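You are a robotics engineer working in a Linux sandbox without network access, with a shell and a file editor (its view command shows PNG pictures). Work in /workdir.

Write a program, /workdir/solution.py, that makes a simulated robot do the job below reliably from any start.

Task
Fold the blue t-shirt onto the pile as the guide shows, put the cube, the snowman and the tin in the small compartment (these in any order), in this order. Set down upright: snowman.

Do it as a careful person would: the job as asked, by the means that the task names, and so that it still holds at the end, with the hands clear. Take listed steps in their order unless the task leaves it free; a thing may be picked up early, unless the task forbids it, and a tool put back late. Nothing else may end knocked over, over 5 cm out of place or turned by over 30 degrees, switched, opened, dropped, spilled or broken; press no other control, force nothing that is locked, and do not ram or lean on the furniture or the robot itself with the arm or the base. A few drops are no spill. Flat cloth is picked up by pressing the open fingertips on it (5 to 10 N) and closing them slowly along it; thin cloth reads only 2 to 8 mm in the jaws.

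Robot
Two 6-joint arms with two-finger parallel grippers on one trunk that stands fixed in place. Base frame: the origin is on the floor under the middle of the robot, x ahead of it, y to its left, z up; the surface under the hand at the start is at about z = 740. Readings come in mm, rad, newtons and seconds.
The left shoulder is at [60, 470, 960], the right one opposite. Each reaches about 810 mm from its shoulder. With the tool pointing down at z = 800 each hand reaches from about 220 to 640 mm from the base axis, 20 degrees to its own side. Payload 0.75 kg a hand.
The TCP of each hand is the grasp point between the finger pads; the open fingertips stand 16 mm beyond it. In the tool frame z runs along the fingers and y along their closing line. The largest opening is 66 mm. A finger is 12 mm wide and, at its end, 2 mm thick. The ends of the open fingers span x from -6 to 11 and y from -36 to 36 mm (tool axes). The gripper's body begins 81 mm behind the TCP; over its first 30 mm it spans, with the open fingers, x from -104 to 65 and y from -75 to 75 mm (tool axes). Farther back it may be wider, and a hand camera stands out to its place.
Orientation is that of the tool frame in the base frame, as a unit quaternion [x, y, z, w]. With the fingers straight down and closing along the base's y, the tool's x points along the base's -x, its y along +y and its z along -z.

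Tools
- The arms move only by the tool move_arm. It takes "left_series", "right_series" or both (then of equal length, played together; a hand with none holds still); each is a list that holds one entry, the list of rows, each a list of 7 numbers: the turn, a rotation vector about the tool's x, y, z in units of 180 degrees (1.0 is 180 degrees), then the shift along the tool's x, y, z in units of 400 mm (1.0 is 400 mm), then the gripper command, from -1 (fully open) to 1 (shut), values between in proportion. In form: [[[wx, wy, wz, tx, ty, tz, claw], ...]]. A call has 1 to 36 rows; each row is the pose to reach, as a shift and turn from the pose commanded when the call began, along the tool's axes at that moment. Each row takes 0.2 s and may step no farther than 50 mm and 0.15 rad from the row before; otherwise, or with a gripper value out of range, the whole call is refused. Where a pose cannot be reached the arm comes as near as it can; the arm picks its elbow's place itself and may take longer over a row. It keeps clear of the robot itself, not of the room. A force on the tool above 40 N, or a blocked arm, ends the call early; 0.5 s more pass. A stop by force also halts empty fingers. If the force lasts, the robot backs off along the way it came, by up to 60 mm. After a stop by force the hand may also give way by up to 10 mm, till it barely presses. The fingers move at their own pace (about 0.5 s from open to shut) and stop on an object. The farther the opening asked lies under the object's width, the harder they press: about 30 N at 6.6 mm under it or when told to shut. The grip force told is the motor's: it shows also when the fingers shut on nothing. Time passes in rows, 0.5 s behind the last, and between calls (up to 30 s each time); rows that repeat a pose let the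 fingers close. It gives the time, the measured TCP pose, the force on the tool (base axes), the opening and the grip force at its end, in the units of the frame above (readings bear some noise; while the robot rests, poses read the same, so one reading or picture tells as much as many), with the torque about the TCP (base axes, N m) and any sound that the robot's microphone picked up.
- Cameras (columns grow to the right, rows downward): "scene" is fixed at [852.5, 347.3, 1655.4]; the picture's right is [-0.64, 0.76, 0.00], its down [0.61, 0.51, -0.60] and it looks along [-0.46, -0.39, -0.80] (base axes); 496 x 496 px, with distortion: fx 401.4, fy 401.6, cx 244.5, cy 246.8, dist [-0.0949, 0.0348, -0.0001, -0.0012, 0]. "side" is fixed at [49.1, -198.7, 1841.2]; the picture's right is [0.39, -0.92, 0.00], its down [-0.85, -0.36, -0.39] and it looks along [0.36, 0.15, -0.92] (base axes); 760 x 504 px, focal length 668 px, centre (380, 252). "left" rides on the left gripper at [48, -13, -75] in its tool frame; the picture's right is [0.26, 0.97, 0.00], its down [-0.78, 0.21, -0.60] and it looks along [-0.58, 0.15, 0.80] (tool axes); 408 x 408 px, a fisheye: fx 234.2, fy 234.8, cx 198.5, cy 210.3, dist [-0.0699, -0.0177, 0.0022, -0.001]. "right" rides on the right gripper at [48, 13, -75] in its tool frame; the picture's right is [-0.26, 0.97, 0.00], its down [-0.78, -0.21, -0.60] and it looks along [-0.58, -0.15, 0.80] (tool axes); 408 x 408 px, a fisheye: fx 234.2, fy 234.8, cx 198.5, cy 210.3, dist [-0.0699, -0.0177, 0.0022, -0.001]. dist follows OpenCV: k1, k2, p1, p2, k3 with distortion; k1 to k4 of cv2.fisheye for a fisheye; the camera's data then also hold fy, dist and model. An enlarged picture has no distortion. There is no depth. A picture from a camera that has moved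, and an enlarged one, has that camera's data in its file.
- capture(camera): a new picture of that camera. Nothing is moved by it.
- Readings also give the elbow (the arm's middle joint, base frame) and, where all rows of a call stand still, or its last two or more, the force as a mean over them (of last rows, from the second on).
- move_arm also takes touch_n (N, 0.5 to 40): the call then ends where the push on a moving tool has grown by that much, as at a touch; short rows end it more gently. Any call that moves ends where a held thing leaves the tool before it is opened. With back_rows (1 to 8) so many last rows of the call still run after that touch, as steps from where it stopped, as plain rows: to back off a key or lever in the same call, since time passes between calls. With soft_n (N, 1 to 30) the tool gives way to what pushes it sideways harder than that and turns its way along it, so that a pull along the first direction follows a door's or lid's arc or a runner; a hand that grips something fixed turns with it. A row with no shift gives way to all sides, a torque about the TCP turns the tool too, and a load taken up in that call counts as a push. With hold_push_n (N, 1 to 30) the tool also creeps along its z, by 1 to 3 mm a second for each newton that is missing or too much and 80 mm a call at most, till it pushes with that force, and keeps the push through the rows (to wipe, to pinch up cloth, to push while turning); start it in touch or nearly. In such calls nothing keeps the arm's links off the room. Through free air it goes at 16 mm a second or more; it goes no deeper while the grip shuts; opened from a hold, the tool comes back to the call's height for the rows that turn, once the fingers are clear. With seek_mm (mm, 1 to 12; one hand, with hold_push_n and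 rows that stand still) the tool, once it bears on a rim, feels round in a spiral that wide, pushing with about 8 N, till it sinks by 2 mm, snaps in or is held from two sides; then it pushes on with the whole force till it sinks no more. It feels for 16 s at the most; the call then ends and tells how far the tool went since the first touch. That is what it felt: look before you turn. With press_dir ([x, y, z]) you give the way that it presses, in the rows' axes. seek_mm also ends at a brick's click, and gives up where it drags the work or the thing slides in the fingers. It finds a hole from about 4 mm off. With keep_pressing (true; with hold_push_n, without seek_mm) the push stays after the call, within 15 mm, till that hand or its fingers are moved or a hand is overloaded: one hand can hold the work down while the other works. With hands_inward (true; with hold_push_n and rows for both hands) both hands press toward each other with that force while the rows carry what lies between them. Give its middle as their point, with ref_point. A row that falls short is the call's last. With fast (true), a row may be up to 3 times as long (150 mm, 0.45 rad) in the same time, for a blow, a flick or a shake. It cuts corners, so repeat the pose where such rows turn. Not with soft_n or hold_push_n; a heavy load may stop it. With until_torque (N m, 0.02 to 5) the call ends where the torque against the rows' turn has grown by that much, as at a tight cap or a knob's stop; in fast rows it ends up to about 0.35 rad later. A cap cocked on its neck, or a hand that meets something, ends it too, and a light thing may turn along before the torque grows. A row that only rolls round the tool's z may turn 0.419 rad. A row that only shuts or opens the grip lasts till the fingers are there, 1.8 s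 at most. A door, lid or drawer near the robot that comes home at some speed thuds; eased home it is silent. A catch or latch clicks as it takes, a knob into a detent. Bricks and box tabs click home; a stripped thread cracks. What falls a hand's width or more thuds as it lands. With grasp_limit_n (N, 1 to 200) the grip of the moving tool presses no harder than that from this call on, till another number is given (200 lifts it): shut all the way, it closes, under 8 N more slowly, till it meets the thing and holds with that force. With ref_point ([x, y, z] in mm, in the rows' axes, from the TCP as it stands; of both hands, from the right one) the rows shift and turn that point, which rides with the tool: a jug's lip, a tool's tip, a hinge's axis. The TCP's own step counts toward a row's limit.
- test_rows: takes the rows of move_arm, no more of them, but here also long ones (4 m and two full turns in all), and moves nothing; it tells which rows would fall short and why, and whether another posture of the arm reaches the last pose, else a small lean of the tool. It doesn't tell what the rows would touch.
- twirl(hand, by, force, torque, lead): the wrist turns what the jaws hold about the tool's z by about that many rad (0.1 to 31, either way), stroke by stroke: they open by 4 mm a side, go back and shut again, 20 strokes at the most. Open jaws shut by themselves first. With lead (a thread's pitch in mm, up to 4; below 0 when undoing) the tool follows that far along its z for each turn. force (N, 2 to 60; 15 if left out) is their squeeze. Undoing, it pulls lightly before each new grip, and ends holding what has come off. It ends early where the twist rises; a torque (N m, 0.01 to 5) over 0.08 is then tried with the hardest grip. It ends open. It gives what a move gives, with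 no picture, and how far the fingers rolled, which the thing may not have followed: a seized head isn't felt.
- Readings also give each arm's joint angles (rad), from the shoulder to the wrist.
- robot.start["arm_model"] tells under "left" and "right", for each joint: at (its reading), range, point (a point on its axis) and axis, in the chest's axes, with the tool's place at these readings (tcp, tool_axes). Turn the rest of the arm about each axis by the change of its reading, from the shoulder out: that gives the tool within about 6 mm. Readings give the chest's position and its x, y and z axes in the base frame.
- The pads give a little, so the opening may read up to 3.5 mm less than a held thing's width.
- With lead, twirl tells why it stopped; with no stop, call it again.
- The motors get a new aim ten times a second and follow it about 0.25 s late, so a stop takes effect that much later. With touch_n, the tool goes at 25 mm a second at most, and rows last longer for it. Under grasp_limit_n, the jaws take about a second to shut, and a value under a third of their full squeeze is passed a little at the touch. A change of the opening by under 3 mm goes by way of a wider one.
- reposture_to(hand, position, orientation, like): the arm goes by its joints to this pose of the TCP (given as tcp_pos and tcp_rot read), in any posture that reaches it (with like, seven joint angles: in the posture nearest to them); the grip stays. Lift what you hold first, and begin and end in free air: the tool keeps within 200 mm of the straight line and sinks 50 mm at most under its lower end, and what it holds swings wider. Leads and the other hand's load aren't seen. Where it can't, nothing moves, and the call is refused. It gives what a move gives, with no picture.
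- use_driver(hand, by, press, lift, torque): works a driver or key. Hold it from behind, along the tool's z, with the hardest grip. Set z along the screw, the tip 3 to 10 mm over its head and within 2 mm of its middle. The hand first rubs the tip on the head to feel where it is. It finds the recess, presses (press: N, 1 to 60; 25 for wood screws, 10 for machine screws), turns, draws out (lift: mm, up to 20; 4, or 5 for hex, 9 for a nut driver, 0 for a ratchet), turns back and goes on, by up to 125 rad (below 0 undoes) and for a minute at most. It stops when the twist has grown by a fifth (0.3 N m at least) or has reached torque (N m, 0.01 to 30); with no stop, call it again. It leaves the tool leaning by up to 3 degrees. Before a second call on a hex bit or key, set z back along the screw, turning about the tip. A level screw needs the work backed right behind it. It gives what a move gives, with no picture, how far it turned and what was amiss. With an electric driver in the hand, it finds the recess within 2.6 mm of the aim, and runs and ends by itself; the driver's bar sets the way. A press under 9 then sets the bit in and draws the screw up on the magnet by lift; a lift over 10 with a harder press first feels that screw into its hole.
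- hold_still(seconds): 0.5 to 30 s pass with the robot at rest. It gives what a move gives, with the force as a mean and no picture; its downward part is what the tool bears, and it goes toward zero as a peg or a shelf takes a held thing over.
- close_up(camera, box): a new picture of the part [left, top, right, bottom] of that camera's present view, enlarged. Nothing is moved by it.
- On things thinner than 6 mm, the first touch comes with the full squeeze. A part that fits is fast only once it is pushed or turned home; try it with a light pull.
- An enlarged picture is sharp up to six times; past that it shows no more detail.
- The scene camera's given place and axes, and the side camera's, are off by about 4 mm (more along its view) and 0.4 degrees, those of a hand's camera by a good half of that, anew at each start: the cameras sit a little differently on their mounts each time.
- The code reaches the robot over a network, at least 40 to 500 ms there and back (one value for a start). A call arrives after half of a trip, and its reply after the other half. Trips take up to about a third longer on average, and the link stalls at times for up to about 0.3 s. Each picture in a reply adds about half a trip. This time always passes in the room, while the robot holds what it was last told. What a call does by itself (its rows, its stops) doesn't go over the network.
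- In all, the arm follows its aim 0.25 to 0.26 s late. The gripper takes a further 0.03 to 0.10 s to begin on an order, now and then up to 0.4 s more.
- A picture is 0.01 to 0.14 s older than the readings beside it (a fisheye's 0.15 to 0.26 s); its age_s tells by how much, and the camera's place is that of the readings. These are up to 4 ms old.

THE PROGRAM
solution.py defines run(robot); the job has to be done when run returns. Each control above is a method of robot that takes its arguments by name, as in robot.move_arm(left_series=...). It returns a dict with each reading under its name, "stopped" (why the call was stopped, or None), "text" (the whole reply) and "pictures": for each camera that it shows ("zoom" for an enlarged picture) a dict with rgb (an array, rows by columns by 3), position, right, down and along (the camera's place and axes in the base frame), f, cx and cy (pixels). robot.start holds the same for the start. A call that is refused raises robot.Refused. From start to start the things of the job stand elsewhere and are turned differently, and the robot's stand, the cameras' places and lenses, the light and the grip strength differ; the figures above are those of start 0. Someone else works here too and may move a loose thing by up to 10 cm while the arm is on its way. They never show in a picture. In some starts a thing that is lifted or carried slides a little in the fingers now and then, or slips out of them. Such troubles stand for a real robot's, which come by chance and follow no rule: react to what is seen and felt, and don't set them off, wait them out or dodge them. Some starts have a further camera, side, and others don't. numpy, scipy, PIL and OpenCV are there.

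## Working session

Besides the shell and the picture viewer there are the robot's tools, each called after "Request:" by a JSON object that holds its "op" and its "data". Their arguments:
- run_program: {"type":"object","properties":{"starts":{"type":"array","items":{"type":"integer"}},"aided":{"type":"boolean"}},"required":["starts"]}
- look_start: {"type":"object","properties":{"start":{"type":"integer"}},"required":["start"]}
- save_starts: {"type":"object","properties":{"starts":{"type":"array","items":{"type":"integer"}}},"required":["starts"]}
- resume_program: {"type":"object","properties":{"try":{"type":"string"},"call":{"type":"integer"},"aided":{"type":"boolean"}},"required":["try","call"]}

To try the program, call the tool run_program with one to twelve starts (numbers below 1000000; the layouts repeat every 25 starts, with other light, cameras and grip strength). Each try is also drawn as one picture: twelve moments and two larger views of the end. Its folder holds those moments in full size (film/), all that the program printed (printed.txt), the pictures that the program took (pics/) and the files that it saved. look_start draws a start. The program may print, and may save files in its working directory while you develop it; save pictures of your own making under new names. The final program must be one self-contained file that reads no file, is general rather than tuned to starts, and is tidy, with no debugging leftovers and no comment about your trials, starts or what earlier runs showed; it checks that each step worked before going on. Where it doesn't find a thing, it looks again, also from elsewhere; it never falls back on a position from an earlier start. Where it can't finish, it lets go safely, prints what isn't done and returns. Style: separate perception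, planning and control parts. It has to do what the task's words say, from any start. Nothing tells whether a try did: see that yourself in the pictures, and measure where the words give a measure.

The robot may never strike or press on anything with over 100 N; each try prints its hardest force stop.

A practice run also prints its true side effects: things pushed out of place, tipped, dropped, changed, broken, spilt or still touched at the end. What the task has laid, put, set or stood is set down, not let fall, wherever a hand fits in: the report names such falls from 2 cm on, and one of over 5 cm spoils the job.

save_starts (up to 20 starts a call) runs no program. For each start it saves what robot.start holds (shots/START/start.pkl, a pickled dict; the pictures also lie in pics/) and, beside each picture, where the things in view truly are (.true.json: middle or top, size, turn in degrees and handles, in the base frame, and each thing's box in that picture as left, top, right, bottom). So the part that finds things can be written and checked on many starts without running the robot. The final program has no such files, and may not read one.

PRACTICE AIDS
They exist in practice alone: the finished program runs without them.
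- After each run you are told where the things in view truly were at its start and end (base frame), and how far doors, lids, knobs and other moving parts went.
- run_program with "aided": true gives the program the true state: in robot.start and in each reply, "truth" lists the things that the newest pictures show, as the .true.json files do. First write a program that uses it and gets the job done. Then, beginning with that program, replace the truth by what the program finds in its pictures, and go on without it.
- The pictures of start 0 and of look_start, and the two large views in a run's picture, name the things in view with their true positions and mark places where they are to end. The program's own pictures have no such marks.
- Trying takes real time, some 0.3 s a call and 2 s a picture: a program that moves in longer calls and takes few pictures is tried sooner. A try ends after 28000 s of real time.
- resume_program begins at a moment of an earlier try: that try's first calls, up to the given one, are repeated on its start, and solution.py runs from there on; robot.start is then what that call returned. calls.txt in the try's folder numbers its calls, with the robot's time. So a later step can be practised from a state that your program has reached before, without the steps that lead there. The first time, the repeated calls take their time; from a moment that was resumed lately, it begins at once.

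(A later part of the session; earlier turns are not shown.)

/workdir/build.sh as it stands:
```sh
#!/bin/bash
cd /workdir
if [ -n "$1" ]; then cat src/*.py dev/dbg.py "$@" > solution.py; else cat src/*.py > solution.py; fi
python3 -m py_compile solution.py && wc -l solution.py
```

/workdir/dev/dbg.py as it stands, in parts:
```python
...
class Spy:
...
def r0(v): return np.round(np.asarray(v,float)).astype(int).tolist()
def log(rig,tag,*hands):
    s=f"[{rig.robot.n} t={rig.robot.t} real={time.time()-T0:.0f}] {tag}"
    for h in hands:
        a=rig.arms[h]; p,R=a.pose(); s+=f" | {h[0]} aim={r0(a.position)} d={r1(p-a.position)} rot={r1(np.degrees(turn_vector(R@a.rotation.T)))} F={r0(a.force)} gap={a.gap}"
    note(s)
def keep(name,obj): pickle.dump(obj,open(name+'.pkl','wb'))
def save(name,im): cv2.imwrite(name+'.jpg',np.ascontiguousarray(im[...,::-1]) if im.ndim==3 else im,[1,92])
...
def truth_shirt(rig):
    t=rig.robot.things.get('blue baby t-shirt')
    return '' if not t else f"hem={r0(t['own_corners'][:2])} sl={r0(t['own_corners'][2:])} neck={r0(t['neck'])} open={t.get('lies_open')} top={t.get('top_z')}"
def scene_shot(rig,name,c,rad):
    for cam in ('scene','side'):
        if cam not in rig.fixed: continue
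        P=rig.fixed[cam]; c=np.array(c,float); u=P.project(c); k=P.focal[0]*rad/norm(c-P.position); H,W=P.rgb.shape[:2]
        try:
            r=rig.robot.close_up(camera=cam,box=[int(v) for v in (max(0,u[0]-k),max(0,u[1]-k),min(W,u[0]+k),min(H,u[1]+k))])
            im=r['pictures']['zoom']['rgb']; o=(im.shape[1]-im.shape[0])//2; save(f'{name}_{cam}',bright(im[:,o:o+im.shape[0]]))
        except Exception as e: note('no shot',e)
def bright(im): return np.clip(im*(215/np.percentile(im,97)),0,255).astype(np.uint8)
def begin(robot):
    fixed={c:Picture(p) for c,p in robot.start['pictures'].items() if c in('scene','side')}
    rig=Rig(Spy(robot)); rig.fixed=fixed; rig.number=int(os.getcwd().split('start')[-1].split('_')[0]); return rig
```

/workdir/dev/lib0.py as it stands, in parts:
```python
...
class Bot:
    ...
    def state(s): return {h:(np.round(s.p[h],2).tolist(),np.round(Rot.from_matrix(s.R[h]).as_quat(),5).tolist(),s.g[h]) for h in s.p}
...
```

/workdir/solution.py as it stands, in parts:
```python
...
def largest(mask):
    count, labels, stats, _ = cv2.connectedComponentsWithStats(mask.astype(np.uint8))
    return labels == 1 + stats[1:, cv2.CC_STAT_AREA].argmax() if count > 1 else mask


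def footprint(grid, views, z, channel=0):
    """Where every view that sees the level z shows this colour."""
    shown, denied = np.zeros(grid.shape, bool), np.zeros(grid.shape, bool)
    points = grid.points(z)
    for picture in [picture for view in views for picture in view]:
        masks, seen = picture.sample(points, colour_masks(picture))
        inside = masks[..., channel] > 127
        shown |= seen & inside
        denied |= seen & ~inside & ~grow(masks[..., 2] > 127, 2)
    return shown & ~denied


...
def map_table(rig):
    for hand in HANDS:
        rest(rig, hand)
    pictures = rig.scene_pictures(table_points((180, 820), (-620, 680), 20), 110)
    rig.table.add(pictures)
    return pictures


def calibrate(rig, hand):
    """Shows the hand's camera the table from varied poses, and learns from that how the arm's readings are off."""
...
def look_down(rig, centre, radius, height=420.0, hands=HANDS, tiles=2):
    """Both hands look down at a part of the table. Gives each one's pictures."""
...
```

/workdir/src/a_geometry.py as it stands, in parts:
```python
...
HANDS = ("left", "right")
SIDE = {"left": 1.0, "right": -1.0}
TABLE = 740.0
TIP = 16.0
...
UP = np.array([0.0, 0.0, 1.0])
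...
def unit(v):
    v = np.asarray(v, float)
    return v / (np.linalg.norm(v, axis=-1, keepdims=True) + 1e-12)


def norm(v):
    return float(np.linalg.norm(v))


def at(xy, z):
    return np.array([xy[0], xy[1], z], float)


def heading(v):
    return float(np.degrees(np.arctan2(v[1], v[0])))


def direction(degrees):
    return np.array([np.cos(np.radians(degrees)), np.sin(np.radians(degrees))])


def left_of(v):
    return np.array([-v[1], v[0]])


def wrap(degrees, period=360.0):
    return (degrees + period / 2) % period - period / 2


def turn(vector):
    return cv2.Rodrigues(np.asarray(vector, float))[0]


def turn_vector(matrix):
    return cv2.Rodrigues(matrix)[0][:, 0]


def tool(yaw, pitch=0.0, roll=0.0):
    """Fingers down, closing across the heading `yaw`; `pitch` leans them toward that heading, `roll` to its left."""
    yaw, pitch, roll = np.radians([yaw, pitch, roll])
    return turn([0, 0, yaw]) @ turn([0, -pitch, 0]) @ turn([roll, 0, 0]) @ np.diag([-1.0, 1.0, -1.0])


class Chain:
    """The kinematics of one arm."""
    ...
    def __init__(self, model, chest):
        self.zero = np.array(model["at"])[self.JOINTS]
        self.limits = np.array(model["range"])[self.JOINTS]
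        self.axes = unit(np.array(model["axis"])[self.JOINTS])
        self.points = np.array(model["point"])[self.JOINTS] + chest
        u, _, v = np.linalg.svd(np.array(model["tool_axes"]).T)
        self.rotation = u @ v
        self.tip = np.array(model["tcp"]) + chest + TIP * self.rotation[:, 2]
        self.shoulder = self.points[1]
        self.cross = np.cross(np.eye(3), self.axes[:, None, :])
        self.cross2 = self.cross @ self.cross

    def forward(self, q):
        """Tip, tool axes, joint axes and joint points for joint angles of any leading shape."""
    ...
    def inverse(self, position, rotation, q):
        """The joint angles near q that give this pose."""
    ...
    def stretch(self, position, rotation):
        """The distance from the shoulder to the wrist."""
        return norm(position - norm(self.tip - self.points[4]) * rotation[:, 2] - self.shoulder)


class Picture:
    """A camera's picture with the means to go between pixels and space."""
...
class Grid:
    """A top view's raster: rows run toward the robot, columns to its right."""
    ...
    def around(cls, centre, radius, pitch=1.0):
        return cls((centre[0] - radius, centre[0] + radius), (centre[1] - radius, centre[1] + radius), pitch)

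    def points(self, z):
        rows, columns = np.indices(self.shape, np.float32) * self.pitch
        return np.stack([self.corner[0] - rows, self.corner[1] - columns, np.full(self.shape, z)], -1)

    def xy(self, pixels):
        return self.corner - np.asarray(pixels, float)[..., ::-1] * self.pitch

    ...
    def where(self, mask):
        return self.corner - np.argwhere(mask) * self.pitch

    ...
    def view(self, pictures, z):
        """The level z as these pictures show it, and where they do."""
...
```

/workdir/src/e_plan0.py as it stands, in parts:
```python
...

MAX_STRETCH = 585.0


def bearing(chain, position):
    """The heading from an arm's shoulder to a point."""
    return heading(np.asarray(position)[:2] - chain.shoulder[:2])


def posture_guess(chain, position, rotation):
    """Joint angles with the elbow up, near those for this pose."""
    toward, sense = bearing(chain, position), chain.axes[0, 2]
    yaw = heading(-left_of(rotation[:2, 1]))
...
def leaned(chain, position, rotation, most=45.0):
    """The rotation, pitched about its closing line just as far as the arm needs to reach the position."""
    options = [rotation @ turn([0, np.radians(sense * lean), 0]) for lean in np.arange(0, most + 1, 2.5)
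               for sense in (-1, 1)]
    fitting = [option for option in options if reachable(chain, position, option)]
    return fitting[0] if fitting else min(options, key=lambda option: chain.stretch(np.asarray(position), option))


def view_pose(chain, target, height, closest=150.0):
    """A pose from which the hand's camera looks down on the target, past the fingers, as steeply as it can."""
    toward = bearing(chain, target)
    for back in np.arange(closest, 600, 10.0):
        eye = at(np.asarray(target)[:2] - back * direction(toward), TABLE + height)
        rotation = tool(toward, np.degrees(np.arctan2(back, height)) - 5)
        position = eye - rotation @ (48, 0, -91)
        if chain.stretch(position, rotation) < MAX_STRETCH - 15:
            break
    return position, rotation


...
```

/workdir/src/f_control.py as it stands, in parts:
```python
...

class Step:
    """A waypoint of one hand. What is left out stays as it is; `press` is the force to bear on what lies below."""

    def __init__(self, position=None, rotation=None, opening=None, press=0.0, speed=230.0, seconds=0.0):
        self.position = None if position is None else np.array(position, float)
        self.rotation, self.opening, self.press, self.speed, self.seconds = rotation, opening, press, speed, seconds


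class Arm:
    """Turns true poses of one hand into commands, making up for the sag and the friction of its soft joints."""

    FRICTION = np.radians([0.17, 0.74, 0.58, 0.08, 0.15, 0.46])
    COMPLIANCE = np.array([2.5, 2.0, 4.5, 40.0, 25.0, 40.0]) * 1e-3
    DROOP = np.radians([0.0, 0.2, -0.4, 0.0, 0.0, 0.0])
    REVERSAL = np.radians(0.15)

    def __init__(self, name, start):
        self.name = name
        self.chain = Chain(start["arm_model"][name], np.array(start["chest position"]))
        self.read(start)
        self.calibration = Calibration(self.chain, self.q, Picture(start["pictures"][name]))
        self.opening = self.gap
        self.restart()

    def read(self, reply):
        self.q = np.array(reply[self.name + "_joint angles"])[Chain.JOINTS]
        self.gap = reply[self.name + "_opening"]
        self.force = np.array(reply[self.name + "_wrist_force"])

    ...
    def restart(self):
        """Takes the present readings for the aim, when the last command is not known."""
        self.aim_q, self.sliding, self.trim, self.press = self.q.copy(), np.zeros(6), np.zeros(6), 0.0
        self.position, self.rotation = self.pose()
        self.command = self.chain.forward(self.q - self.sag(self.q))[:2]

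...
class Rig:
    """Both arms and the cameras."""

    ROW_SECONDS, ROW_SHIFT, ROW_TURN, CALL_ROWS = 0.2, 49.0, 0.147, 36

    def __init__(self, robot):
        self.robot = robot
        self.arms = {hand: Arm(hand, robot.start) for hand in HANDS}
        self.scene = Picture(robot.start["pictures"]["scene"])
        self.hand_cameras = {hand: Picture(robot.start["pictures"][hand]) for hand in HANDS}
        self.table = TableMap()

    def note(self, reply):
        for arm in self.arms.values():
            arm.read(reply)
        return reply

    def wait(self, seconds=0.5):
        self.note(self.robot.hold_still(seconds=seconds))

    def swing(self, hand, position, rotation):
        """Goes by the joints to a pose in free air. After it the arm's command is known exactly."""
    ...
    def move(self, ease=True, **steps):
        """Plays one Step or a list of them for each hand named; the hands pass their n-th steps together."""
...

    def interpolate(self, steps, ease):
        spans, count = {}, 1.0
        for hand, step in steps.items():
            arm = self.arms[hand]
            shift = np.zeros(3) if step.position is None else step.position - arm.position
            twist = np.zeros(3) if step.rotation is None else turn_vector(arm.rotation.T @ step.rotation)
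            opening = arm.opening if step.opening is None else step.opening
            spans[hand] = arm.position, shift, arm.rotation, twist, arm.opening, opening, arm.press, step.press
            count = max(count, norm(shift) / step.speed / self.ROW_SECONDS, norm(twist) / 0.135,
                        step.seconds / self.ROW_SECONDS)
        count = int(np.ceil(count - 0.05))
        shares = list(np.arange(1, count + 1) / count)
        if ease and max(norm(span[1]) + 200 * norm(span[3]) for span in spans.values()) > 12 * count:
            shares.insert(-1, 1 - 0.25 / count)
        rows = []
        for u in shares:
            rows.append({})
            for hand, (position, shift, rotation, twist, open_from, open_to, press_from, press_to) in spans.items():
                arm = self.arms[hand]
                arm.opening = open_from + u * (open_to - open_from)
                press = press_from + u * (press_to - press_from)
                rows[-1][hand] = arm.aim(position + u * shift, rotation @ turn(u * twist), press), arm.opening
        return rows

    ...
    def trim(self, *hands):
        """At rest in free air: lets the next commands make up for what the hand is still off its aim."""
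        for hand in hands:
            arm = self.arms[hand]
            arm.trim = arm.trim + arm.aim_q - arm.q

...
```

```bash
cd /workdir; python3 - <<'E'
import re
s=open('src/e_plan0.py').read()
s=s.replace('''def view_pose(''','''def tilted(chain, position, yaw, least=0.0):
    """The hand at this yaw, leaning away from its shoulder just as far as it needs to reach the position."""
    toward = direction(bearing(chain, position))
    leans = np.radians(np.arange(least, 75.0, 0.5))
    fingers = np.c_[np.outer(np.sin(leans), toward), -np.cos(leans)]
    stretch = np.linalg.norm(position - chain.hand_length * fingers - chain.shoulder, axis=1)
    lean = leans[np.maximum(stretch, MAX_STRETCH - 5).argmin()]
    return turn(-lean * at(left_of(toward), 0)) @ tool(yaw)


def yaw_of(rotation):
    """The yaw that a leaning hand has once it is set upright."""
    axis = np.cross(rotation[:, 2], -UP)
    return heading(-(turn(unit(axis) * np.arccos(np.clip(-rotation[2, 2], -1, 1))) @ rotation)[:, 0])


def grip_rotation(chain, position, closing, slack=0.0, twist=0.0):
    """A hand that closes level along about this heading, with its wrist rolled as near to `twist` as may be."""
    options = []
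    for offset in np.arange(-slack, slack + 1, 5.0):
        for yaw in (closing + offset + 90, closing + offset - 90):
            rotation = leaned(chain, position, tool(yaw))
            lean = np.degrees(np.arccos(min(1.0, -rotation[2, 2])))
            roll = abs(wrap(yaw - bearing(chain, position) - twist))
            short = max(0.0, chain.stretch(position, rotation) - MAX_STRETCH)
            options.append((20 * short + 0.5 * lean + 0.5 * abs(offset) + 0.15 * roll + 3 * max(0, roll - 125), rotation))
    return min(options, key=lambda option: option[0])[1]


def glide_steps(arms, ways, speed, least):
    """One Step a row for each hand along its way, a list of (position, yaw); the hands lean as their reach asks."""
    count = max(map(len, ways.values()))
    marks = np.linspace(0, count, 12 * count + 1)
    poses, cost = {}, np.full(len(marks) - 1, 1e-6)
    for hand, way in ways.items():
        arm = arms[hand]
        knots = np.array([[*arm.position, yaw_of(arm.rotation)]] + [[*position, yaw] for position, yaw in way])
        toward = np.array([bearing(arm.chain, knot) for knot in knots])
        knots[:, 3] = toward + wrap(knots[:, 3] - toward)
        path = np.array([np.interp(marks, np.arange(len(knots)), column) for column in knots.T]).T
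        shifts = np.linalg.norm(np.diff(path[:, :3], axis=0), axis=1)
        rotations = [tilted(arm.chain, point[:3], point[3], least) for point in path]
        mismatch = turn_vector(rotations[0].T @ arm.rotation)
        fading = np.clip(1 - np.r_[0, np.cumsum(shifts + 1e-3)] / min(90.0, shifts.sum() + 1e-3), 0, 1)
        rotations = [rotation @ turn(share * mismatch) for rotation, share in zip(rotations, fading)]
        turns = np.array([norm(turn_vector(a.T @ b)) for a, b in zip(rotations, rotations[1:])])
        cost = np.maximum(cost, np.maximum(shifts / (speed * ROW_SECONDS), turns / ROW_EASY_TURN))
        poses[hand] = path[:, :3], rotations
    clock = np.r_[0, np.cumsum(cost)]
    ticks = np.interp(np.linspace(0, clock[-1], int(np.ceil(clock[-1])) + 1)[1:], clock, np.arange(len(marks)))
    steps = {hand: [] for hand in ways}
    for tick in ticks:
        k = min(int(tick), len(marks) - 2)
        for hand, (path, rotations) in poses.items():
            rotation = rotations[k] @ turn((tick - k) * turn_vector(rotations[k].T @ rotations[k + 1]))
            steps[hand].append(Step(path[k] + (tick - k) * (path[k + 1] - path[k]), rotation))
    return steps


def view_pose(''')
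s=s.replace('''MAX_STRETCH = 585.0
''','''MAX_STRETCH = 585.0
ROW_SECONDS, ROW_EASY_TURN = 0.2, 0.135


class Step:
    """A waypoint of one hand. What is left out stays as it is; `press` is the force to bear on what lies below."""

    def __init__(self, position=None, rotation=None, opening=None, press=0.0, speed=230.0, seconds=0.0):
        self.position = None if position is None else np.array(position, float)
        self.rotation, self.opening, self.press, self.speed, self.seconds = rotation, opening, press, speed, seconds
''')
open('src/e_plan0.py','w').write(s)
s=open('src/f_control.py').read()
a=s.index('class Step:'); b=s.index('class Arm:')
s=s[:a]+s[b:]
s=s.replace('ROW_SECONDS, ROW_SHIFT, ROW_TURN, CALL_ROWS = 0.2, 49.0, 0.147, 36','ROW_SHIFT, ROW_TURN, CALL_ROWS = 49.0, 0.147, 36').replace('self.ROW_SECONDS','ROW_SECONDS').replace('/ 0.135','/ ROW_EASY_TURN')
s=s.replace('''    def interpolate(''','''    def glide(self, speed=225.0, least=0.0, then=(), **ways):
        """Takes hands smoothly through lists of (position, yaw), leaning by `least` or more, and then through Steps."""
        steps = glide_steps(self.arms, ways, speed, least)
        self.move(not then, **{hand: way + list(then) for hand, way in steps.items()})

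    def interpolate(''')
open('src/f_control.py','w').write(s)
s=open('src/a_geometry.py').read()
s=s.replace("        self.shoulder = self.points[1]\n","        self.shoulder, self.hand_length = self.points[1], norm(self.tip - self.points[4])\n").replace("position - norm(self.tip - self.points[4]) * rotation","position - self.hand_length * rotation")
open('src/a_geometry.py','w').write(s)
s=open('dev/dbg.py').read()
a=s.index('def begin(')
s=s[:a]+'''def begin(robot):
    import re
    number=int(re.search(r'start(\\d+)',os.getcwd()).group(1)); f=f'/workdir/cache/start{number}.pkl'; spy=Spy(robot)
    resumed='arm_model' not in robot.start or robot.start.get('time_s',0)>0
    if resumed: spy.start=pickle.load(open(f,'rb'))
    else: pickle.dump(dict(robot.start),open(f,'wb'))
    fixed={c:Picture(p) for c,p in spy.start['pictures'].items() if c in('scene','side')}
    rig=Rig(spy); rig.fixed=fixed; rig.number=number; rig.resumed=resumed
    if resumed:
        rig.wait()
        for a in rig.arms.values(): a.opening=a.gap
    return rig
def T(rig):
    t=rig.robot.things['blue baby t-shirt']; c=np.array(t['own_corners'])[:,:2]
    return dict(h1=c[0],h2=c[1],s1=c[2],s2=c[3],neck=np.array(t['neck'][:2]))
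'''
open('dev/dbg.py','w').write(s)
E
cat > dev/x_common.py <<'E'
def safe(rig,fn,*a,**k):
    try: fn(*a,**k); return True
    except Halted as e: note('HALT',e); return False
def pinch(rig,grips,press=7.0,hover=25,close=1.0):
    # grips: hand -> (xy, rotation, opening, z)
    rig.move(**{h:[Step(at(g[0],max(TABLE+hover+45,800)),g[1],g[2]),Step(at(g[0],TABLE+hover),speed=150)] for h,g in grips.items()})
    log(rig,'hover',*grips); rig.trim(*grips)
    if not safe(rig,rig.move,False,**{h:[Step(at(g[0],g[3]),speed=80),Step(press=press,seconds=0.4),Step(press=press,opening=0,seconds=close)] for h,g in grips.items()}):
        safe(rig,rig.move,False,**{h:[Step(at(g[0],g[3]),g[1],press=press,opening=0,seconds=0.6)] for h,g in grips.items()})
    log(rig,'pinched',*grips)
    for h in grips: rig.arms[h].trim=np.zeros(6)
def top(rig,name,c,rad,height=430):
    V=look_down(rig,np.array(c,float),rad,height); g=Grid.around(c,rad,1.0)
    save(name,np.hstack([bright(g.view(v,745)[0]) for v in V])); keep(name,dict(V=[[p.__dict__ for p in v] for v in V],things=dict(rig.robot.things)))
    log(rig,name+' '+truth_shirt(rig)); return V,g
def setup(robot):
    rig=begin(robot); f=f'/workdir/cache/{rig.number}.pkl'
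    if os.path.exists(f):
        d=pickle.load(open(f,'rb'))
        for h in HANDS: rig.arms[h].calibration.x=d[h]; rig.arms[h].restart()
        for h in HANDS: rig.swing(h,*view_pose(rig.arms[h].chain,np.array([430,SIDE[h]*60]),420,170))
        return rig
    pics=map_table(rig); keep('map',dict(pics=[p.__dict__ for p in pics],things=dict(rig.robot.things)))
    for h in HANDS:
        calibrate(rig,h); rig.move(**{h:Step(*view_pose(rig.arms[h].chain,np.array([430,SIDE[h]*100]),420))})
    pickle.dump({h:rig.arms[h].calibration.x for h in HANDS},open(f,'wb')); return rig
def find_edge(rig):
    V=look_down(rig,np.array([330,0.]),200,400); g=Grid((170,340),(-200,200))
    im=g.view(V[0],TABLE)[0].astype(float); p=np.percentile(np.log(im[...,0]+5),80,axis=1); d=p[:-4]-p[4:]; d[p[4:]<2]=0
    return g.corner[0]-(d.argmax()+2)
def heap_frame(rig):
    t=rig.robot.things['blue baby t-shirt']; c=np.array(t['centre']); a=heading(np.array(t['neck'])-c)
    V=look_down(rig,c,170,350); g=Grid.around(c,170,1.0); m=largest(footprint(g,V,750)); c=g.where(m).mean(0)
    return (lambda u,v: c+u*direction(a)+v*direction(a+90)),a
def G(rig,h,xy,yaw,opening,z=TABLE+2,pitch=0):
    R=leaned(rig.arms[h].chain,at(xy,TABLE+60),tool(yaw,pitch)); return (np.array(xy[:2],float),R,opening,z+8*np.hypot(*R[:2,2]))
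def GC(rig,h,xy,closing,opening,slack=0,z=TABLE+2,twist=0):
    R=grip_rotation(rig.arms[h].chain,at(xy,TABLE+40),closing,slack,twist); return (np.array(xy[:2],float),R,opening,z+8*np.hypot(*R[:2,2]))
def two(rig,pts,span=None):
    # pts: list of (centre xyz, heading of the line right->left, span or None) -> ways
    L,R=rig.arms['left'],rig.arms['right']; d=(L.position-R.position)[:2]; a0=heading(d); s0=norm(d)
    return {h:[(np.array(c,float)+SIDE[h]*(s or s0)/2*at(direction(a),0),yaw_of(rig.arms[h].rotation)+wrap(a-a0)) for c,a,s in pts] for h in HANDS}
def let_go(rig,hands,opening=30,away=None):
    safe(rig,rig.move,**{h:[Step(opening=opening,seconds=0.4),Step(rig.arms[h].position+(away[h] if away else np.array([0,SIDE[h]*15,60.])),tilted(rig.arms[h].chain,rig.arms[h].position+[0,0,60],yaw_of(rig.arms[h].rotation),np.degrees(np.arccos(-rig.arms[h].rotation[2,2]))))] for h in hands})
def cuffs(rig):
    F,a=heap_frame(rig); s2=F(-104,-40); s1=F(25,57)
    pinch(rig,dict(right=G(rig,'right',s2,a-41,40,pitch=25),left=G(rig,'left',s1,a-180,30,pitch=25)),hover=45)
    e=rig.edge
    safe(rig,rig.move,left=[Step(at(s1,800)),Step([e+170,110,900],tool(-75,35)),Step([e+290,165,1010],tool(-75,45))],right=[Step(at(s2,800)),Step([e+170,-110,900],tool(75,35)),Step([e+290,-165,1010],tool(75,45))])
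    log(rig,'up '+truth_shirt(rig),*HANDS)
    safe(rig,rig.glide,least=25,**two(rig,[([e+300,0,940],90,335),([e+180,0,810],90,335),([e+70,0,756],90,335)]))
    log(rig,'laid',*HANDS); let_go(rig,HANDS,35)
def hem_lay(rig,variant,y0=0):
    t=T(rig); l,r=sorted([t['h1'],t['h2']],key=lambda p:-p[1]); u=unit(l-r); n=left_of(u)
    if n@(t['neck']-l)<0: n=-n
    grips={}
    for h,c in (('left',l),('right',r)):
        w=-SIDE[h]*u
        if variant==0: grips[h]=GC(rig,h,c+20*w+10*n,heading(u),26,20)
        if variant==1: grips[h]=GC(rig,h,c+14*w+10*n,heading(n),30,20)
        if variant==2: grips[h]=GC(rig,h,c+16*w+16*n,heading(w-n),24,20)
        if variant==3: grips[h]=GC(rig,h,c+8*w+8*n,heading(w+n),32,20)
    pinch(rig,grips); scene_shot(rig,'d_pinched',at((l+r)/2,750),170)
    e=rig.edge; c=(rig.arms['left'].position+rig.arms['right'].position)/2; a=heading(u); s=norm(grips['left'][0]-grips['right'][0])
    s=max(s,s+231-norm(l-r)); x0=min(e+370,610)
    safe(rig,rig.glide,**two(rig,[(c+[0,0,60],a,None),([e+230,y0,1000],90,s),([e+280,y0,1150],90,s),([x0,y0,1140],90,s)]))
    scene_shot(rig,'e_hang',[x0,y0,960],260); log(rig,'hang '+truth_shirt(rig),*HANDS)
    safe(rig,rig.glide,**two(rig,[([x0,y0,1100],90,s),([x0-150,y0,960],90,s),([e+110,y0,830],90,s),([e+25,y0,752],90,s)]))
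    log(rig,'laid',*HANDS); let_go(rig,HANDS)
def run(robot):
    try: main(robot)
    except Exception: note(traceback.format_exc())
E
cat > dev/e6.py <<'E'
def main(robot):
    rig=setup(robot); rig.edge=find_edge(rig); note('edge',rig.edge,'guide',rig.robot.things['folding guide']['centre'])
    cuffs(rig); top(rig,'top1',[rig.edge+190,0],260)
    hem_lay(rig,{3:0,20:1,22:2,24:3,28:1,45:2,47:3,49:0,53:2,70:3,72:0,74:1}[rig.number])
    top(rig,'top2',[rig.edge+190,0],260)
E
./build.sh dev/x_common.py dev/e6.py; cat > dev/fake.py <<'E'
# a kinematic stand-in for the robot, to catch plain errors before a run
import pickle,sys,os,numpy as np
n=int(sys.argv[1]) if len(sys.argv)>1 else 3
src=open('/workdir/solution.py').read(); os.makedirs(f'/tmp/fake_start{n}',exist_ok=True); os.chdir(f'/tmp/fake_start{n}')
if os.path.exists('log.txt'): os.remove('log.txt')
exec(src.replace("else: pickle.dump(dict(robot.start),open(f,'wb'))",""))
class Fake:
    class Refused(Exception): pass
    def __init__(s):
        s.start=pickle.load(open(f'/workdir/shots/{n%25}/start.pkl','rb')); s.state=dict(s.start)
        s.truth=list(pickle.load(open(sys.argv[2] if len(sys.argv)>2 else '/workdir/runs/008_start20/top1.pkl','rb'))['things'].values()); s.start['truth']=s.truth
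        s.ch={h:Chain(s.start['arm_model'][h],np.array(s.start['chest position'])) for h in HANDS}
        s.q={h:np.array(s.start[h+'_joint angles'])[Chain.JOINTS] for h in HANDS}; s.t=0
    def reply(s,dt,**k):
        s.t+=dt
        for h in HANDS: s.state[h+'_joint angles']=np.insert(s.q[h],2,0).tolist()
        return dict(s.state,time_s=round(s.t,1),text='',truth=s.truth,**k)
    def hold_still(s,seconds): return s.reply(seconds)
    def reposture_to(s,hand,position,orientation,like):
        R=Rotation.from_quat(orientation).as_matrix(); s.q[hand]=s.ch[hand].inverse(np.array(position)+TIP*R[:,2],R,np.array(like)[Chain.JOINTS]); return s.reply(3)
    def move_arm(s,**k):
        for h in HANDS:
            if h+'_series' not in k: continue
            rows=k[h+'_series'][0]; assert len(rows)<=36; c=s.ch[h]; p,R=c.forward(s.q[h])[:2]; p=p-TIP*R[:,2]; last=(p,R); bad=None
            for r in rows:
                R1=R@turn(np.array(r[:3])*np.pi); p1=p+R@np.array(r[3:6])*400
                assert norm(p1-last[0])<50 and norm(turn_vector(last[1].T@R1))<0.15; last=(p1,R1)
                q=c.inverse(p1+TIP*R1[:,2],R1,s.q[h]); st=c.stretch(p1+TIP*R1[:,2],R1)
                if st>600 or (q<c.limits[:,0]+.03).any() or (q>c.limits[:,1]-.03).any() or np.abs(q-s.q[h]).max()>0.5: bad=(h,r0(p1),round(st),r0(np.degrees(q)),r0(np.degrees(q-s.q[h])))
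                s.q[h]=q
            if bad: note('!!',*bad)
            s.state[h+'_opening']=round(max(3,(1-rows[-1][6])*33),1)
        return s.reply(0.2*len(rows)+0.5)
    def close_up(s,camera,box): return s.reply(0.3,pictures=dict(zoom=s.start['pictures'][camera]))
    def capture(s,camera): return s.reply(0.3)
if 'footprint' in globals() and len(sys.argv)<4:
    footprint=lambda grid,*a,**k: np.linalg.norm(grid.points(0)[...,:2]-grid.xy(np.array(grid.shape[::-1])/2),axis=-1)<80
    find_edge=lambda rig:250
run(Fake()); print(open('log.txt').read())
E
python3 dev/fake.py 20 /workdir/runs/008_start20/map.pkl | cut -c1-220
```

```text
948 solution.py
edge 250 guide [750.0, 15.0, 873.0]
[9 t=11.5 real=0] hover | r aim=[430, -181, 785] d=[2.1, -0.7, 2.0] rot=[0.2, -0.7, 0.0] F=[0, 0, 0] gap=40.0 | l aim=[337, -49, 785] d=[3.0, -2.2, 6.1] rot=[-1.0, -0.5, 0.1] F=[0, -1, 0] gap=30.0
[10 t=14.0 real=0] pinched | r aim=[430, -181, 745] d=[-5.6, -2.7, -5.1] rot=[-0.7, 1.2, 0.3] F=[0, 0, 0] gap=3 | l aim=[337, -49, 745] d=[-2.6, 5.2, -7.0] rot=[1.3, 0.4, -0.6] F=[0, -1, 0] gap=3
[11 t=17.3 real=0] up hem=[[347, -58, 741], [379, -59, 742]] sl=[[329, -50, 743], [428, -127, 741]] neck=[395, -6, 742] open=0.28 top=795.0 | l aim=[540, 165, 1010] d=[4.7, -2.3, 14.9] rot=[-1.5, -1.6, 0.2] F=[0, -1, 0] 
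[12 t=20.4 real=0] laid | l aim=[320, 168, 756] d=[-1.5, -0.3, 0.3] rot=[-0.4, -0.1, 0.2] F=[0, -1, 0] gap=3 | r aim=[320, -168, 756] d=[-1.6, 0.4, 0.3] rot=[0.4, -0.0, -0.1] F=[0, 0, 0] gap=3
[19 t=25.9 real=0] top1 hem=[[347, -58, 741], [379, -59, 742]] sl=[[329, -50, 743], [428, -127, 741]] neck=[395, -6, 742] open=0.28 top=795.0
[20 t=28.6 real=0] hover | l aim=[361, -48, 765] d=[1.1, -3.3, 7.3] rot=[-0.8, -0.7, 0.2] F=[0, -1, 0] gap=30.0 | r aim=[365, -49, 765] d=[0.4, 2.1, 4.5] rot=[0.5, -0.4, -0.4] F=[0, 0, 0] gap=30.0
[21 t=30.9 real=0] pinched | l aim=[361, -48, 743] d=[-4.1, 4.5, -8.3] rot=[0.9, 1.0, 0.2] F=[0, -1, 0] gap=3 | r aim=[365, -49, 742] d=[-3.2, -3.8, -5.9] rot=[-0.7, 0.7, -0.1] F=[0, 0, 0] gap=3
[26 t=37.0 real=0] hang hem=[[347, -58, 741], [379, -59, 742]] sl=[[329, -50, 743], [428, -127, 741]] neck=[395, -6, 742] open=0.28 top=795.0 | l aim=[610, 102, 1140] d=[2.5, 0.8, 19.7] rot=[-1.3, -2.6, -0.1] F=[0, -1, 0
[27 t=41.1 real=1] laid | l aim=[275, 102, 752] d=[-1.1, -0.7, 1.6] rot=[-0.2, -0.1, 0.3] F=[0, -1, 0] gap=3 | r aim=[275, -102, 752] d=[-1.1, 0.7, 1.6] rot=[0.2, -0.1, -0.3] F=[0, 0, 0] gap=3
[34 t=48.8 real=1] top2 hem=[[347, -58, 741], [379, -59, 742]] sl=[[329, -50, 743], [428, -127, 741]] neck=[395, -6, 742] open=0.28 top=795.0
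```

Request:
{"op": "run_program", "data": {"starts": [3,20,22,24,28,45,47,49,53,70,72,74], "aided": true}}

```text
start 3: the program ran to its end; ended at 62 s after 40 calls; force stops 0; side effects: none; picture: runs/009_start3/film.png
truly, at the start (base frame, mm): blue baby t-shirt middle [404.0, -33.0, 760.0], its own corners (two of the hem, then the upper outer ends) [[361.0, -9.0, 741.0], [392.0, -15.0, 742.0], [343.0, 1.0, 743.0], [432.0, -88.0, 741.0]], the middle of its top edge [414.0, 36.0, 742.0], 28% lying open; cube middle [403.0, 265.0, 758.0], turned 93.0 degrees; small compartment top [555.0, -360.0, 744.0], turned -85.0 degrees; snowman middle [402.0, 355.0, 771.0], turned 91.0 degrees; tin middle [314.0, 231.0, 752.0], turned 147.0 degrees; folded teal baby t-shirt middle [393.0, -378.0, 774.0], turned -84.0 degrees; folded red baby t-shirt middle [403.0, -371.0, 754.0], turned -87.0 degrees; brown gift hamper middle [441.0, -369.0, 752.0], turned -85.0 degrees; folding guide middle [758.0, -106.0, 873.0], turned -98.0 degrees
truly, at the end (base frame, mm): blue baby t-shirt middle [370.0, 6.0, 748.0], its own corners (two of the hem, then the upper outer ends) [[290.0, -126.0, 750.0], [282.0, 113.0, 752.0], [400.0, 151.0, 741.0], [460.0, -143.0, 742.0]], the middle of its top edge [525.0, 21.0, 750.0], 71% lying open; cube middle [403.0, 265.0, 758.0], turned 93.0 degrees; small compartment top [555.0, -360.0, 744.0], turned -85.0 degrees; snowman middle [402.0, 355.0, 771.0], turned 91.0 degrees; tin middle [314.0, 231.0, 752.0], turned 147.0 degrees

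start 20: the program ran to its end; ended at 64 s after 40 calls; force stops 0; side effects: none; picture: runs/009_start20/film.png
truly, at the start (base frame, mm): blue baby t-shirt middle [393.0, -76.0, 760.0], its own corners (two of the hem, then the upper outer ends) [[347.0, -58.0, 741.0], [379.0, -59.0, 742.0], [329.0, -50.0, 743.0], [428.0, -127.0, 741.0]], the middle of its top edge [395.0, -6.0, 742.0], 28% lying open; cube middle [380.0, 339.0, 758.0], turned -122.0 degrees; small compartment top [647.0, -418.0, 744.0], turned -94.0 degrees; snowman middle [547.0, 331.0, 771.0], turned 51.0 degrees; tin middle [518.0, 245.0, 752.0], turned -132.0 degrees; folded teal baby t-shirt middle [484.0, -412.0, 774.0], turned -93.0 degrees; folded red baby t-shirt middle [493.0, -412.0, 754.0], turned -96.0 degrees; brown gift hamper middle [533.0, -410.0, 752.0], turned -94.0 degrees; folding guide middle [750.0, 15.0, 873.0], turned -93.0 degrees
truly, at the end (base frame, mm): blue baby t-shirt middle [428.0, -7.0, 746.0], its own corners (two of the hem, then the upper outer ends) [[258.0, -121.0, 748.0], [264.0, 111.0, 745.0], [501.0, 167.0, 741.0], [502.0, -136.0, 741.0]], the middle of its top edge [593.0, -11.0, 747.0], 84% lying open; cube middle [380.0, 339.0, 758.0], turned -122.0 degrees; small compartment top [647.0, -418.0, 744.0], turned -94.0 degrees; snowman middle [547.0, 331.0, 771.0], turned 51.0 degrees; tin middle [518.0, 245.0, 752.0], turned -132.0 degrees

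start 22: the program ran to its end; ended at 7 s after 8 calls; force stops 0; side effects: none; picture: runs/009_start22/film.png
truly, at the start (base frame, mm): blue baby t-shirt middle [345.0, -30.0, 760.0], its own corners (two of the hem, then the upper outer ends) [[296.0, -26.0, 741.0], [327.0, -18.0, 742.0], [276.0, -24.0, 743.0], [393.0, -69.0, 741.0]], the middle of its top edge [326.0, 37.0, 742.0], 28% lying open; cube middle [456.0, 418.0, 758.0], turned -3.0 degrees; small compartment top [563.0, -358.0, 744.0], turned -75.0 degrees; snowman middle [324.0, 251.0, 771.0], turned 14.0 degrees; tin middle [450.0, 270.0, 752.0], turned 132.0 degrees
truly, at the end (base frame, mm): blue baby t-shirt middle [345.0, -30.0, 760.0], its own corners (two of the hem, then the upper outer ends) [[296.0, -26.0, 741.0], [327.0, -18.0, 742.0], [276.0, -24.0, 743.0], [393.0, -69.0, 741.0]], the middle of its top edge [326.0, 37.0, 742.0], 28% lying open; cube middle [456.0, 418.0, 758.0], turned -3.0 degrees; small compartment top [563.0, -358.0, 744.0], turned -75.0 degrees; snowman middle [324.0, 251.0, 771.0], turned 14.0 degrees; tin middle [450.0, 270.0, 752.0], turned 132.0 degrees

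start 24: the program ran to its end; ended at 6 s after 8 calls; force stops 0; side effects: none; picture: runs/009_start24/film.png
truly, at the start (base frame, mm): blue baby t-shirt middle [503.0, -9.0, 760.0], its own corners (two of the hem, then the upper outer ends) [[460.0, 15.0, 741.0], [491.0, 9.0, 742.0], [443.0, 25.0, 743.0], [530.0, -65.0, 741.0]], the middle of its top edge [514.0, 60.0, 742.0], 28% lying open; cube middle [408.0, 302.0, 758.0], turned 107.0 degrees; small compartment top [558.0, -346.0, 744.0], turned -109.0 degrees; snowman middle [467.0, 260.0, 771.0], turned 90.0 degrees; tin middle [465.0, 392.0, 752.0], turned -69.0 degrees; folded teal baby t-shirt middle [402.0, -299.0, 774.0], turned -107.0 degrees; folded red baby t-shirt middle [411.0, -305.0, 754.0], turned -110.0 degrees; brown gift hamper middle [450.0, -310.0, 752.0], turned -109.0 degrees
truly, at the end (base frame, mm): blue baby t-shirt middle [503.0, -9.0, 760.0], its own corners (two of the hem, then the upper outer ends) [[460.0, 15.0, 741.0], [491.0, 9.0, 742.0], [443.0, 25.0, 743.0], [530.0, -65.0, 741.0]], the middle of its top edge [514.0, 60.0, 742.0], 28% lying open; cube middle [408.0, 302.0, 758.0], turned 107.0 degrees; small compartment top [558.0, -346.0, 744.0], turned -109.0 degrees; snowman middle [467.0, 260.0, 771.0], turned 90.0 degrees; tin middle [465.0, 392.0, 752.0], turned -69.0 degrees; folded teal baby t-shirt middle [402.0, -299.0, 774.0], turned -107.0 degrees; folded red baby t-shirt middle [411.0, -305.0, 754.0], turned -110.0 degrees; brown gift hamper middle [450.0, -310.0, 752.0], turned -109.0 degrees

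start 28: the program ran to its end; ended at 33 s after 23 calls; force stops 0; side effects: gt tin is still touched; gt tee is still touched; picture: runs/009_start28/film.png
truly, at the start (base frame, mm): blue baby t-shirt middle [404.0, -33.0, 760.0], its own corners (two of the hem, then the upper outer ends) [[361.0, -9.0, 741.0], [392.0, -15.0, 742.0], [343.0, 1.0, 743.0], [432.0, -88.0, 741.0]], the middle of its top edge [414.0, 36.0, 742.0], 28% lying open; cube middle [403.0, 265.0, 758.0], turned 93.0 degrees; small compartment top [555.0, -360.0, 744.0], turned -85.0 degrees; snowman middle [402.0, 355.0, 771.0], turned 91.0 degrees; tin middle [314.0, 231.0, 752.0], turned 147.0 degrees; folded teal baby t-shirt middle [393.0, -378.0, 774.0], turned -84.0 degrees; folded red baby t-shirt middle [403.0, -371.0, 754.0], turned -87.0 degrees; brown gift hamper middle [441.0, -369.0, 752.0], turned -85.0 degrees; folding guide middle [758.0, -106.0, 873.0], turned -98.0 degrees
truly, at the end (base frame, mm): blue baby t-shirt middle [365.0, 34.0, 747.0], its own corners (two of the hem, then the upper outer ends) [[487.0, -106.0, 742.0], [500.0, 132.0, 742.0], [287.0, 183.0, 741.0], [342.0, -150.0, 749.0]], the middle of its top edge [403.0, 53.0, 746.0], 64% lying open; cube middle [403.0, 265.0, 758.0], turned 93.0 degrees; small compartment top [555.0, -360.0, 744.0], turned -85.0 degrees; snowman middle [402.0, 355.0, 771.0], turned 91.0 degrees; tin middle [316.0, 235.0, 752.0], turned 153.0 degrees; folded teal baby t-shirt middle [393.0, -378.0, 774.0], turned -84.0 degrees; folded red baby t-shirt middle [403.0, -371.0, 754.0], turned -87.0 degrees; brown gift hamper middle [441.0, -369.0, 752.0], turned -85.0 degrees

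start 45: the program ran to its end; ended at 9 s after 8 calls; force stops 0; side effects: none; picture: runs/009_start45/film.png
truly, at the start (base frame, mm): blue baby t-shirt middle [393.0, -76.0, 760.0], its own corners (two of the hem, then the upper outer ends) [[347.0, -58.0, 741.0], [379.0, -59.0, 742.0], [329.0, -50.0, 743.0], [428.0, -127.0, 741.0]], the middle of its top edge [395.0, -6.0, 742.0], 28% lying open; cube middle [380.0, 339.0, 758.0], turned -122.0 degrees; small compartment top [647.0, -418.0, 744.0], turned -94.0 degrees; snowman middle [547.0, 331.0, 771.0], turned 51.0 degrees; tin middle [518.0, 245.0, 752.0], turned -132.0 degrees; folded teal baby t-shirt middle [484.0, -412.0, 774.0], turned -93.0 degrees; folded red baby t-shirt middle [493.0, -412.0, 754.0], turned -96.0 degrees
truly, at the end (base frame, mm): blue baby t-shirt middle [393.0, -76.0, 760.0], its own corners (two of the hem, then the upper outer ends) [[347.0, -58.0, 741.0], [379.0, -59.0, 742.0], [329.0, -50.0, 743.0], [428.0, -127.0, 741.0]], the middle of its top edge [395.0, -6.0, 742.0], 28% lying open; cube middle [380.0, 339.0, 758.0], turned -122.0 degrees; small compartment top [647.0, -418.0, 744.0], turned -94.0 degrees; snowman middle [547.0, 331.0, 771.0], turned 51.0 degrees; tin middle [518.0, 245.0, 752.0], turned -132.0 degrees

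start 47: the program ran to its end; ended at 8 s after 8 calls; force stops 0; side effects: none; picture: runs/009_start47/film.png
truly, at the start (base frame, mm): blue baby t-shirt middle [345.0, -30.0, 760.0], its own corners (two of the hem, then the upper outer ends) [[296.0, -26.0, 741.0], [327.0, -18.0, 742.0], [276.0, -24.0, 743.0], [393.0, -68.0, 741.0]], the middle of its top edge [326.0, 37.0, 742.0], 28% lying open; cube middle [456.0, 418.0, 758.0], turned -3.0 degrees; small compartment top [563.0, -358.0, 744.0], turned -75.0 degrees; snowman middle [324.0, 251.0, 771.0], turned 14.0 degrees; tin middle [450.0, 270.0, 752.0], turned 132.0 degrees; folded teal baby t-shirt middle [408.0, -406.0, 774.0], turned -74.0 degrees; folded red baby t-shirt middle [415.0, -394.0, 754.0], turned -76.0 degrees; brown gift hamper middle [453.0, -388.0, 752.0], turned -75.0 degrees
truly, at the end (base frame, mm): blue baby t-shirt middle [345.0, -30.0, 760.0], its own corners (two of the hem, then the upper outer ends) [[296.0, -26.0, 741.0], [327.0, -18.0, 742.0], [276.0, -24.0, 743.0], [393.0, -68.0, 741.0]], the middle of its top edge [326.0, 37.0, 742.0], 28% lying open; cube middle [456.0, 418.0, 758.0], turned -3.0 degrees; small compartment top [563.0, -358.0, 744.0], turned -75.0 degrees; snowman middle [324.0, 251.0, 771.0], turned 14.0 degrees; tin middle [450.0, 270.0, 752.0], turned 132.0 degrees

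start 49: the program ran to its end; ended at 7 s after 8 calls; force stops 0; side effects: none; picture: runs/009_start49/film.png
truly, at the start (base frame, mm): blue baby t-shirt middle [503.0, -9.0, 760.0], its own corners (two of the hem, then the upper outer ends) [[460.0, 15.0, 741.0], [491.0, 9.0, 742.0], [443.0, 25.0, 743.0], [530.0, -65.0, 741.0]], the middle of its top edge [514.0, 60.0, 742.0], 28% lying open; cube middle [408.0, 302.0, 758.0], turned 107.0 degrees; small compartment top [558.0, -346.0, 744.0], turned -109.0 degrees; snowman middle [467.0, 260.0, 771.0], turned 90.0 degrees; tin middle [465.0, 392.0, 752.0], turned -69.0 degrees; folded teal baby t-shirt middle [402.0, -299.0, 774.0], turned -107.0 degrees; folded red baby t-shirt middle [411.0, -305.0, 754.0], turned -110.0 degrees; brown gift hamper middle [450.0, -310.0, 752.0], turned -109.0 degrees
truly, at the end (base frame, mm): blue baby t-shirt middle [503.0, -9.0, 760.0], its own corners (two of the hem, then the upper outer ends) [[460.0, 15.0, 741.0], [491.0, 9.0, 742.0], [443.0, 25.0, 743.0], [530.0, -65.0, 741.0]], the middle of its top edge [514.0, 60.0, 742.0], 28% lying open; cube middle [408.0, 302.0, 758.0], turned 107.0 degrees; small compartment top [558.0, -346.0, 744.0], turned -109.0 degrees; snowman middle [467.0, 260.0, 771.0], turned 90.0 degrees; tin middle [465.0, 392.0, 752.0], turned -69.0 degrees; folded teal baby t-shirt middle [402.0, -299.0, 774.0], turned -107.0 degrees; folded red baby t-shirt middle [411.0, -305.0, 754.0], turned -110.0 degrees; brown gift hamper middle [450.0, -310.0, 752.0], turned -109.0 degrees

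start 53: the program ran to its end; ended at 6 s after 8 calls; force stops 0; side effects: none; picture: runs/009_start53/film.png
truly, at the start (base frame, mm): blue baby t-shirt middle [404.0, -33.0, 760.0], its own corners (two of the hem, then the upper outer ends) [[361.0, -9.0, 741.0], [392.0, -15.0, 742.0], [343.0, 1.0, 743.0], [432.0, -88.0, 741.0]], the middle of its top edge [414.0, 36.0, 742.0], 28% lying open; cube middle [403.0, 265.0, 758.0], turned 93.0 degrees; small compartment top [555.0, -360.0, 744.0], turned -85.0 degrees; snowman middle [402.0, 355.0, 771.0], turned 91.0 degrees; tin middle [314.0, 231.0, 752.0], turned 147.0 degrees; folded teal baby t-shirt middle [393.0, -378.0, 774.0], turned -84.0 degrees; folded red baby t-shirt middle [403.0, -371.0, 754.0], turned -87.0 degrees; brown gift hamper middle [441.0, -369.0, 752.0], turned -85.0 degrees
truly, at the end (base frame, mm): blue baby t-shirt middle [404.0, -33.0, 760.0], its own corners (two of the hem, then the upper outer ends) [[361.0, -9.0, 741.0], [392.0, -15.0, 742.0], [343.0, 1.0, 743.0], [432.0, -88.0, 741.0]], the middle of its top edge [414.0, 36.0, 742.0], 28% lying open; cube middle [403.0, 265.0, 758.0], turned 93.0 degrees; small compartment top [555.0, -360.0, 744.0], turned -85.0 degrees; snowman middle [402.0, 355.0, 771.0], turned 91.0 degrees; tin middle [314.0, 231.0, 752.0], turned 147.0 degrees; folded teal baby t-shirt middle [393.0, -378.0, 774.0], turned -84.0 degrees; folded red baby t-shirt middle [403.0, -371.0, 754.0], turned -87.0 degrees

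start 70: the program ran to its end; ended at 6 s after 8 calls; force stops 0; side effects: none; picture: runs/009_start70/film.png
truly, at the start (base frame, mm): blue baby t-shirt middle [393.0, -76.0, 760.0], its own corners (two of the hem, then the upper outer ends) [[347.0, -58.0, 741.0], [379.0, -59.0, 742.0], [329.0, -50.0, 743.0], [428.0, -127.0, 741.0]], the middle of its top edge [395.0, -6.0, 742.0], 28% lying open; cube middle [380.0, 339.0, 758.0], turned -122.0 degrees; small compartment top [646.0, -419.0, 744.0], turned -94.0 degrees; snowman middle [547.0, 331.0, 771.0], turned 51.0 degrees; tin middle [518.0, 245.0, 752.0], turned -132.0 degrees
truly, at the end (base frame, mm): blue baby t-shirt middle [393.0, -76.0, 760.0], its own corners (two of the hem, then the upper outer ends) [[347.0, -58.0, 741.0], [379.0, -59.0, 742.0], [329.0, -50.0, 743.0], [428.0, -127.0, 741.0]], the middle of its top edge [395.0, -6.0, 742.0], 28% lying open; cube middle [380.0, 339.0, 758.0], turned -122.0 degrees; small compartment top [646.0, -419.0, 744.0], turned -94.0 degrees; snowman middle [547.0, 331.0, 771.0], turned 51.0 degrees; tin middle [518.0, 245.0, 752.0], turned -132.0 degrees

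start 72: the program ran to its end; ended at 9 s after 8 calls; force stops 0; side effects: none; picture: runs/009_start72/film.png
truly, at the start (base frame, mm): blue baby t-shirt middle [345.0, -30.0, 760.0], its own corners (two of the hem, then the upper outer ends) [[296.0, -26.0, 741.0], [327.0, -18.0, 742.0], [276.0, -24.0, 743.0], [393.0, -69.0, 741.0]], the middle of its top edge [326.0, 37.0, 742.0], 28% lying open; cube middle [456.0, 418.0, 758.0], turned -3.0 degrees; small compartment top [563.0, -358.0, 744.0], turned -75.0 degrees; snowman middle [324.0, 251.0, 771.0], turned 14.0 degrees; tin middle [450.0, 270.0, 752.0], turned 132.0 degrees; folded teal baby t-shirt middle [408.0, -406.0, 774.0], turned -74.0 degrees; folded red baby t-shirt middle [415.0, -394.0, 754.0], turned -76.0 degrees; brown gift hamper middle [453.0, -388.0, 752.0], turned -75.0 degrees
truly, at the end (base frame, mm): blue baby t-shirt middle [345.0, -30.0, 760.0], its own corners (two of the hem, then the upper outer ends) [[296.0, -26.0, 741.0], [327.0, -18.0, 742.0], [276.0, -24.0, 743.0], [393.0, -69.0, 741.0]], the middle of its top edge [326.0, 37.0, 742.0], 28% lying open; cube middle [456.0, 418.0, 758.0], turned -3.0 degrees; small compartment top [563.0, -358.0, 744.0], turned -75.0 degrees; snowman middle [324.0, 251.0, 771.0], turned 14.0 degrees; tin middle [450.0, 270.0, 752.0], turned 132.0 degrees

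start 74: the program ran to its end; ended at 8 s after 8 calls; force stops 0; side effects: none; picture: runs/009_start74/film.png
truly, at the start (base frame, mm): blue baby t-shirt middle [503.0, -9.0, 760.0], its own corners (two of the hem, then the upper outer ends) [[460.0, 15.0, 741.0], [491.0, 9.0, 742.0], [443.0, 25.0, 743.0], [530.0, -65.0, 741.0]], the middle of its top edge [514.0, 60.0, 742.0], 28% lying open; cube middle [408.0, 302.0, 758.0], turned 107.0 degrees; small compartment top [558.0, -346.0, 744.0], turned -109.0 degrees; snowman middle [467.0, 260.0, 771.0], turned 90.0 degrees; tin middle [465.0, 392.0, 752.0], turned -69.0 degrees; folded teal baby t-shirt middle [402.0, -299.0, 774.0], turned -107.0 degrees; folded red baby t-shirt middle [411.0, -305.0, 754.0], turned -110.0 degrees; brown gift hamper middle [450.0, -310.0, 752.0], turned -109.0 degrees
truly, at the end (base frame, mm): blue baby t-shirt middle [503.0, -9.0, 760.0], its own corners (two of the hem, then the upper outer ends) [[460.0, 15.0, 741.0], [491.0, 9.0, 742.0], [443.0, 25.0, 743.0], [530.0, -65.0, 741.0]], the middle of its top edge [514.0, 60.0, 742.0], 28% lying open; cube middle [408.0, 302.0, 758.0], turned 107.0 degrees; small compartment top [558.0, -346.0, 744.0], turned -109.0 degrees; snowman middle [467.0, 260.0, 771.0], turned 90.0 degrees; tin middle [465.0, 392.0, 752.0], turned -69.0 degrees; folded teal baby t-shirt middle [402.0, -299.0, 774.0], turned -107.0 degrees; folded red baby t-shirt middle [411.0, -305.0, 754.0], turned -110.0 degrees; brown gift hamper middle [450.0, -310.0, 752.0], turned -109.0 degrees
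```

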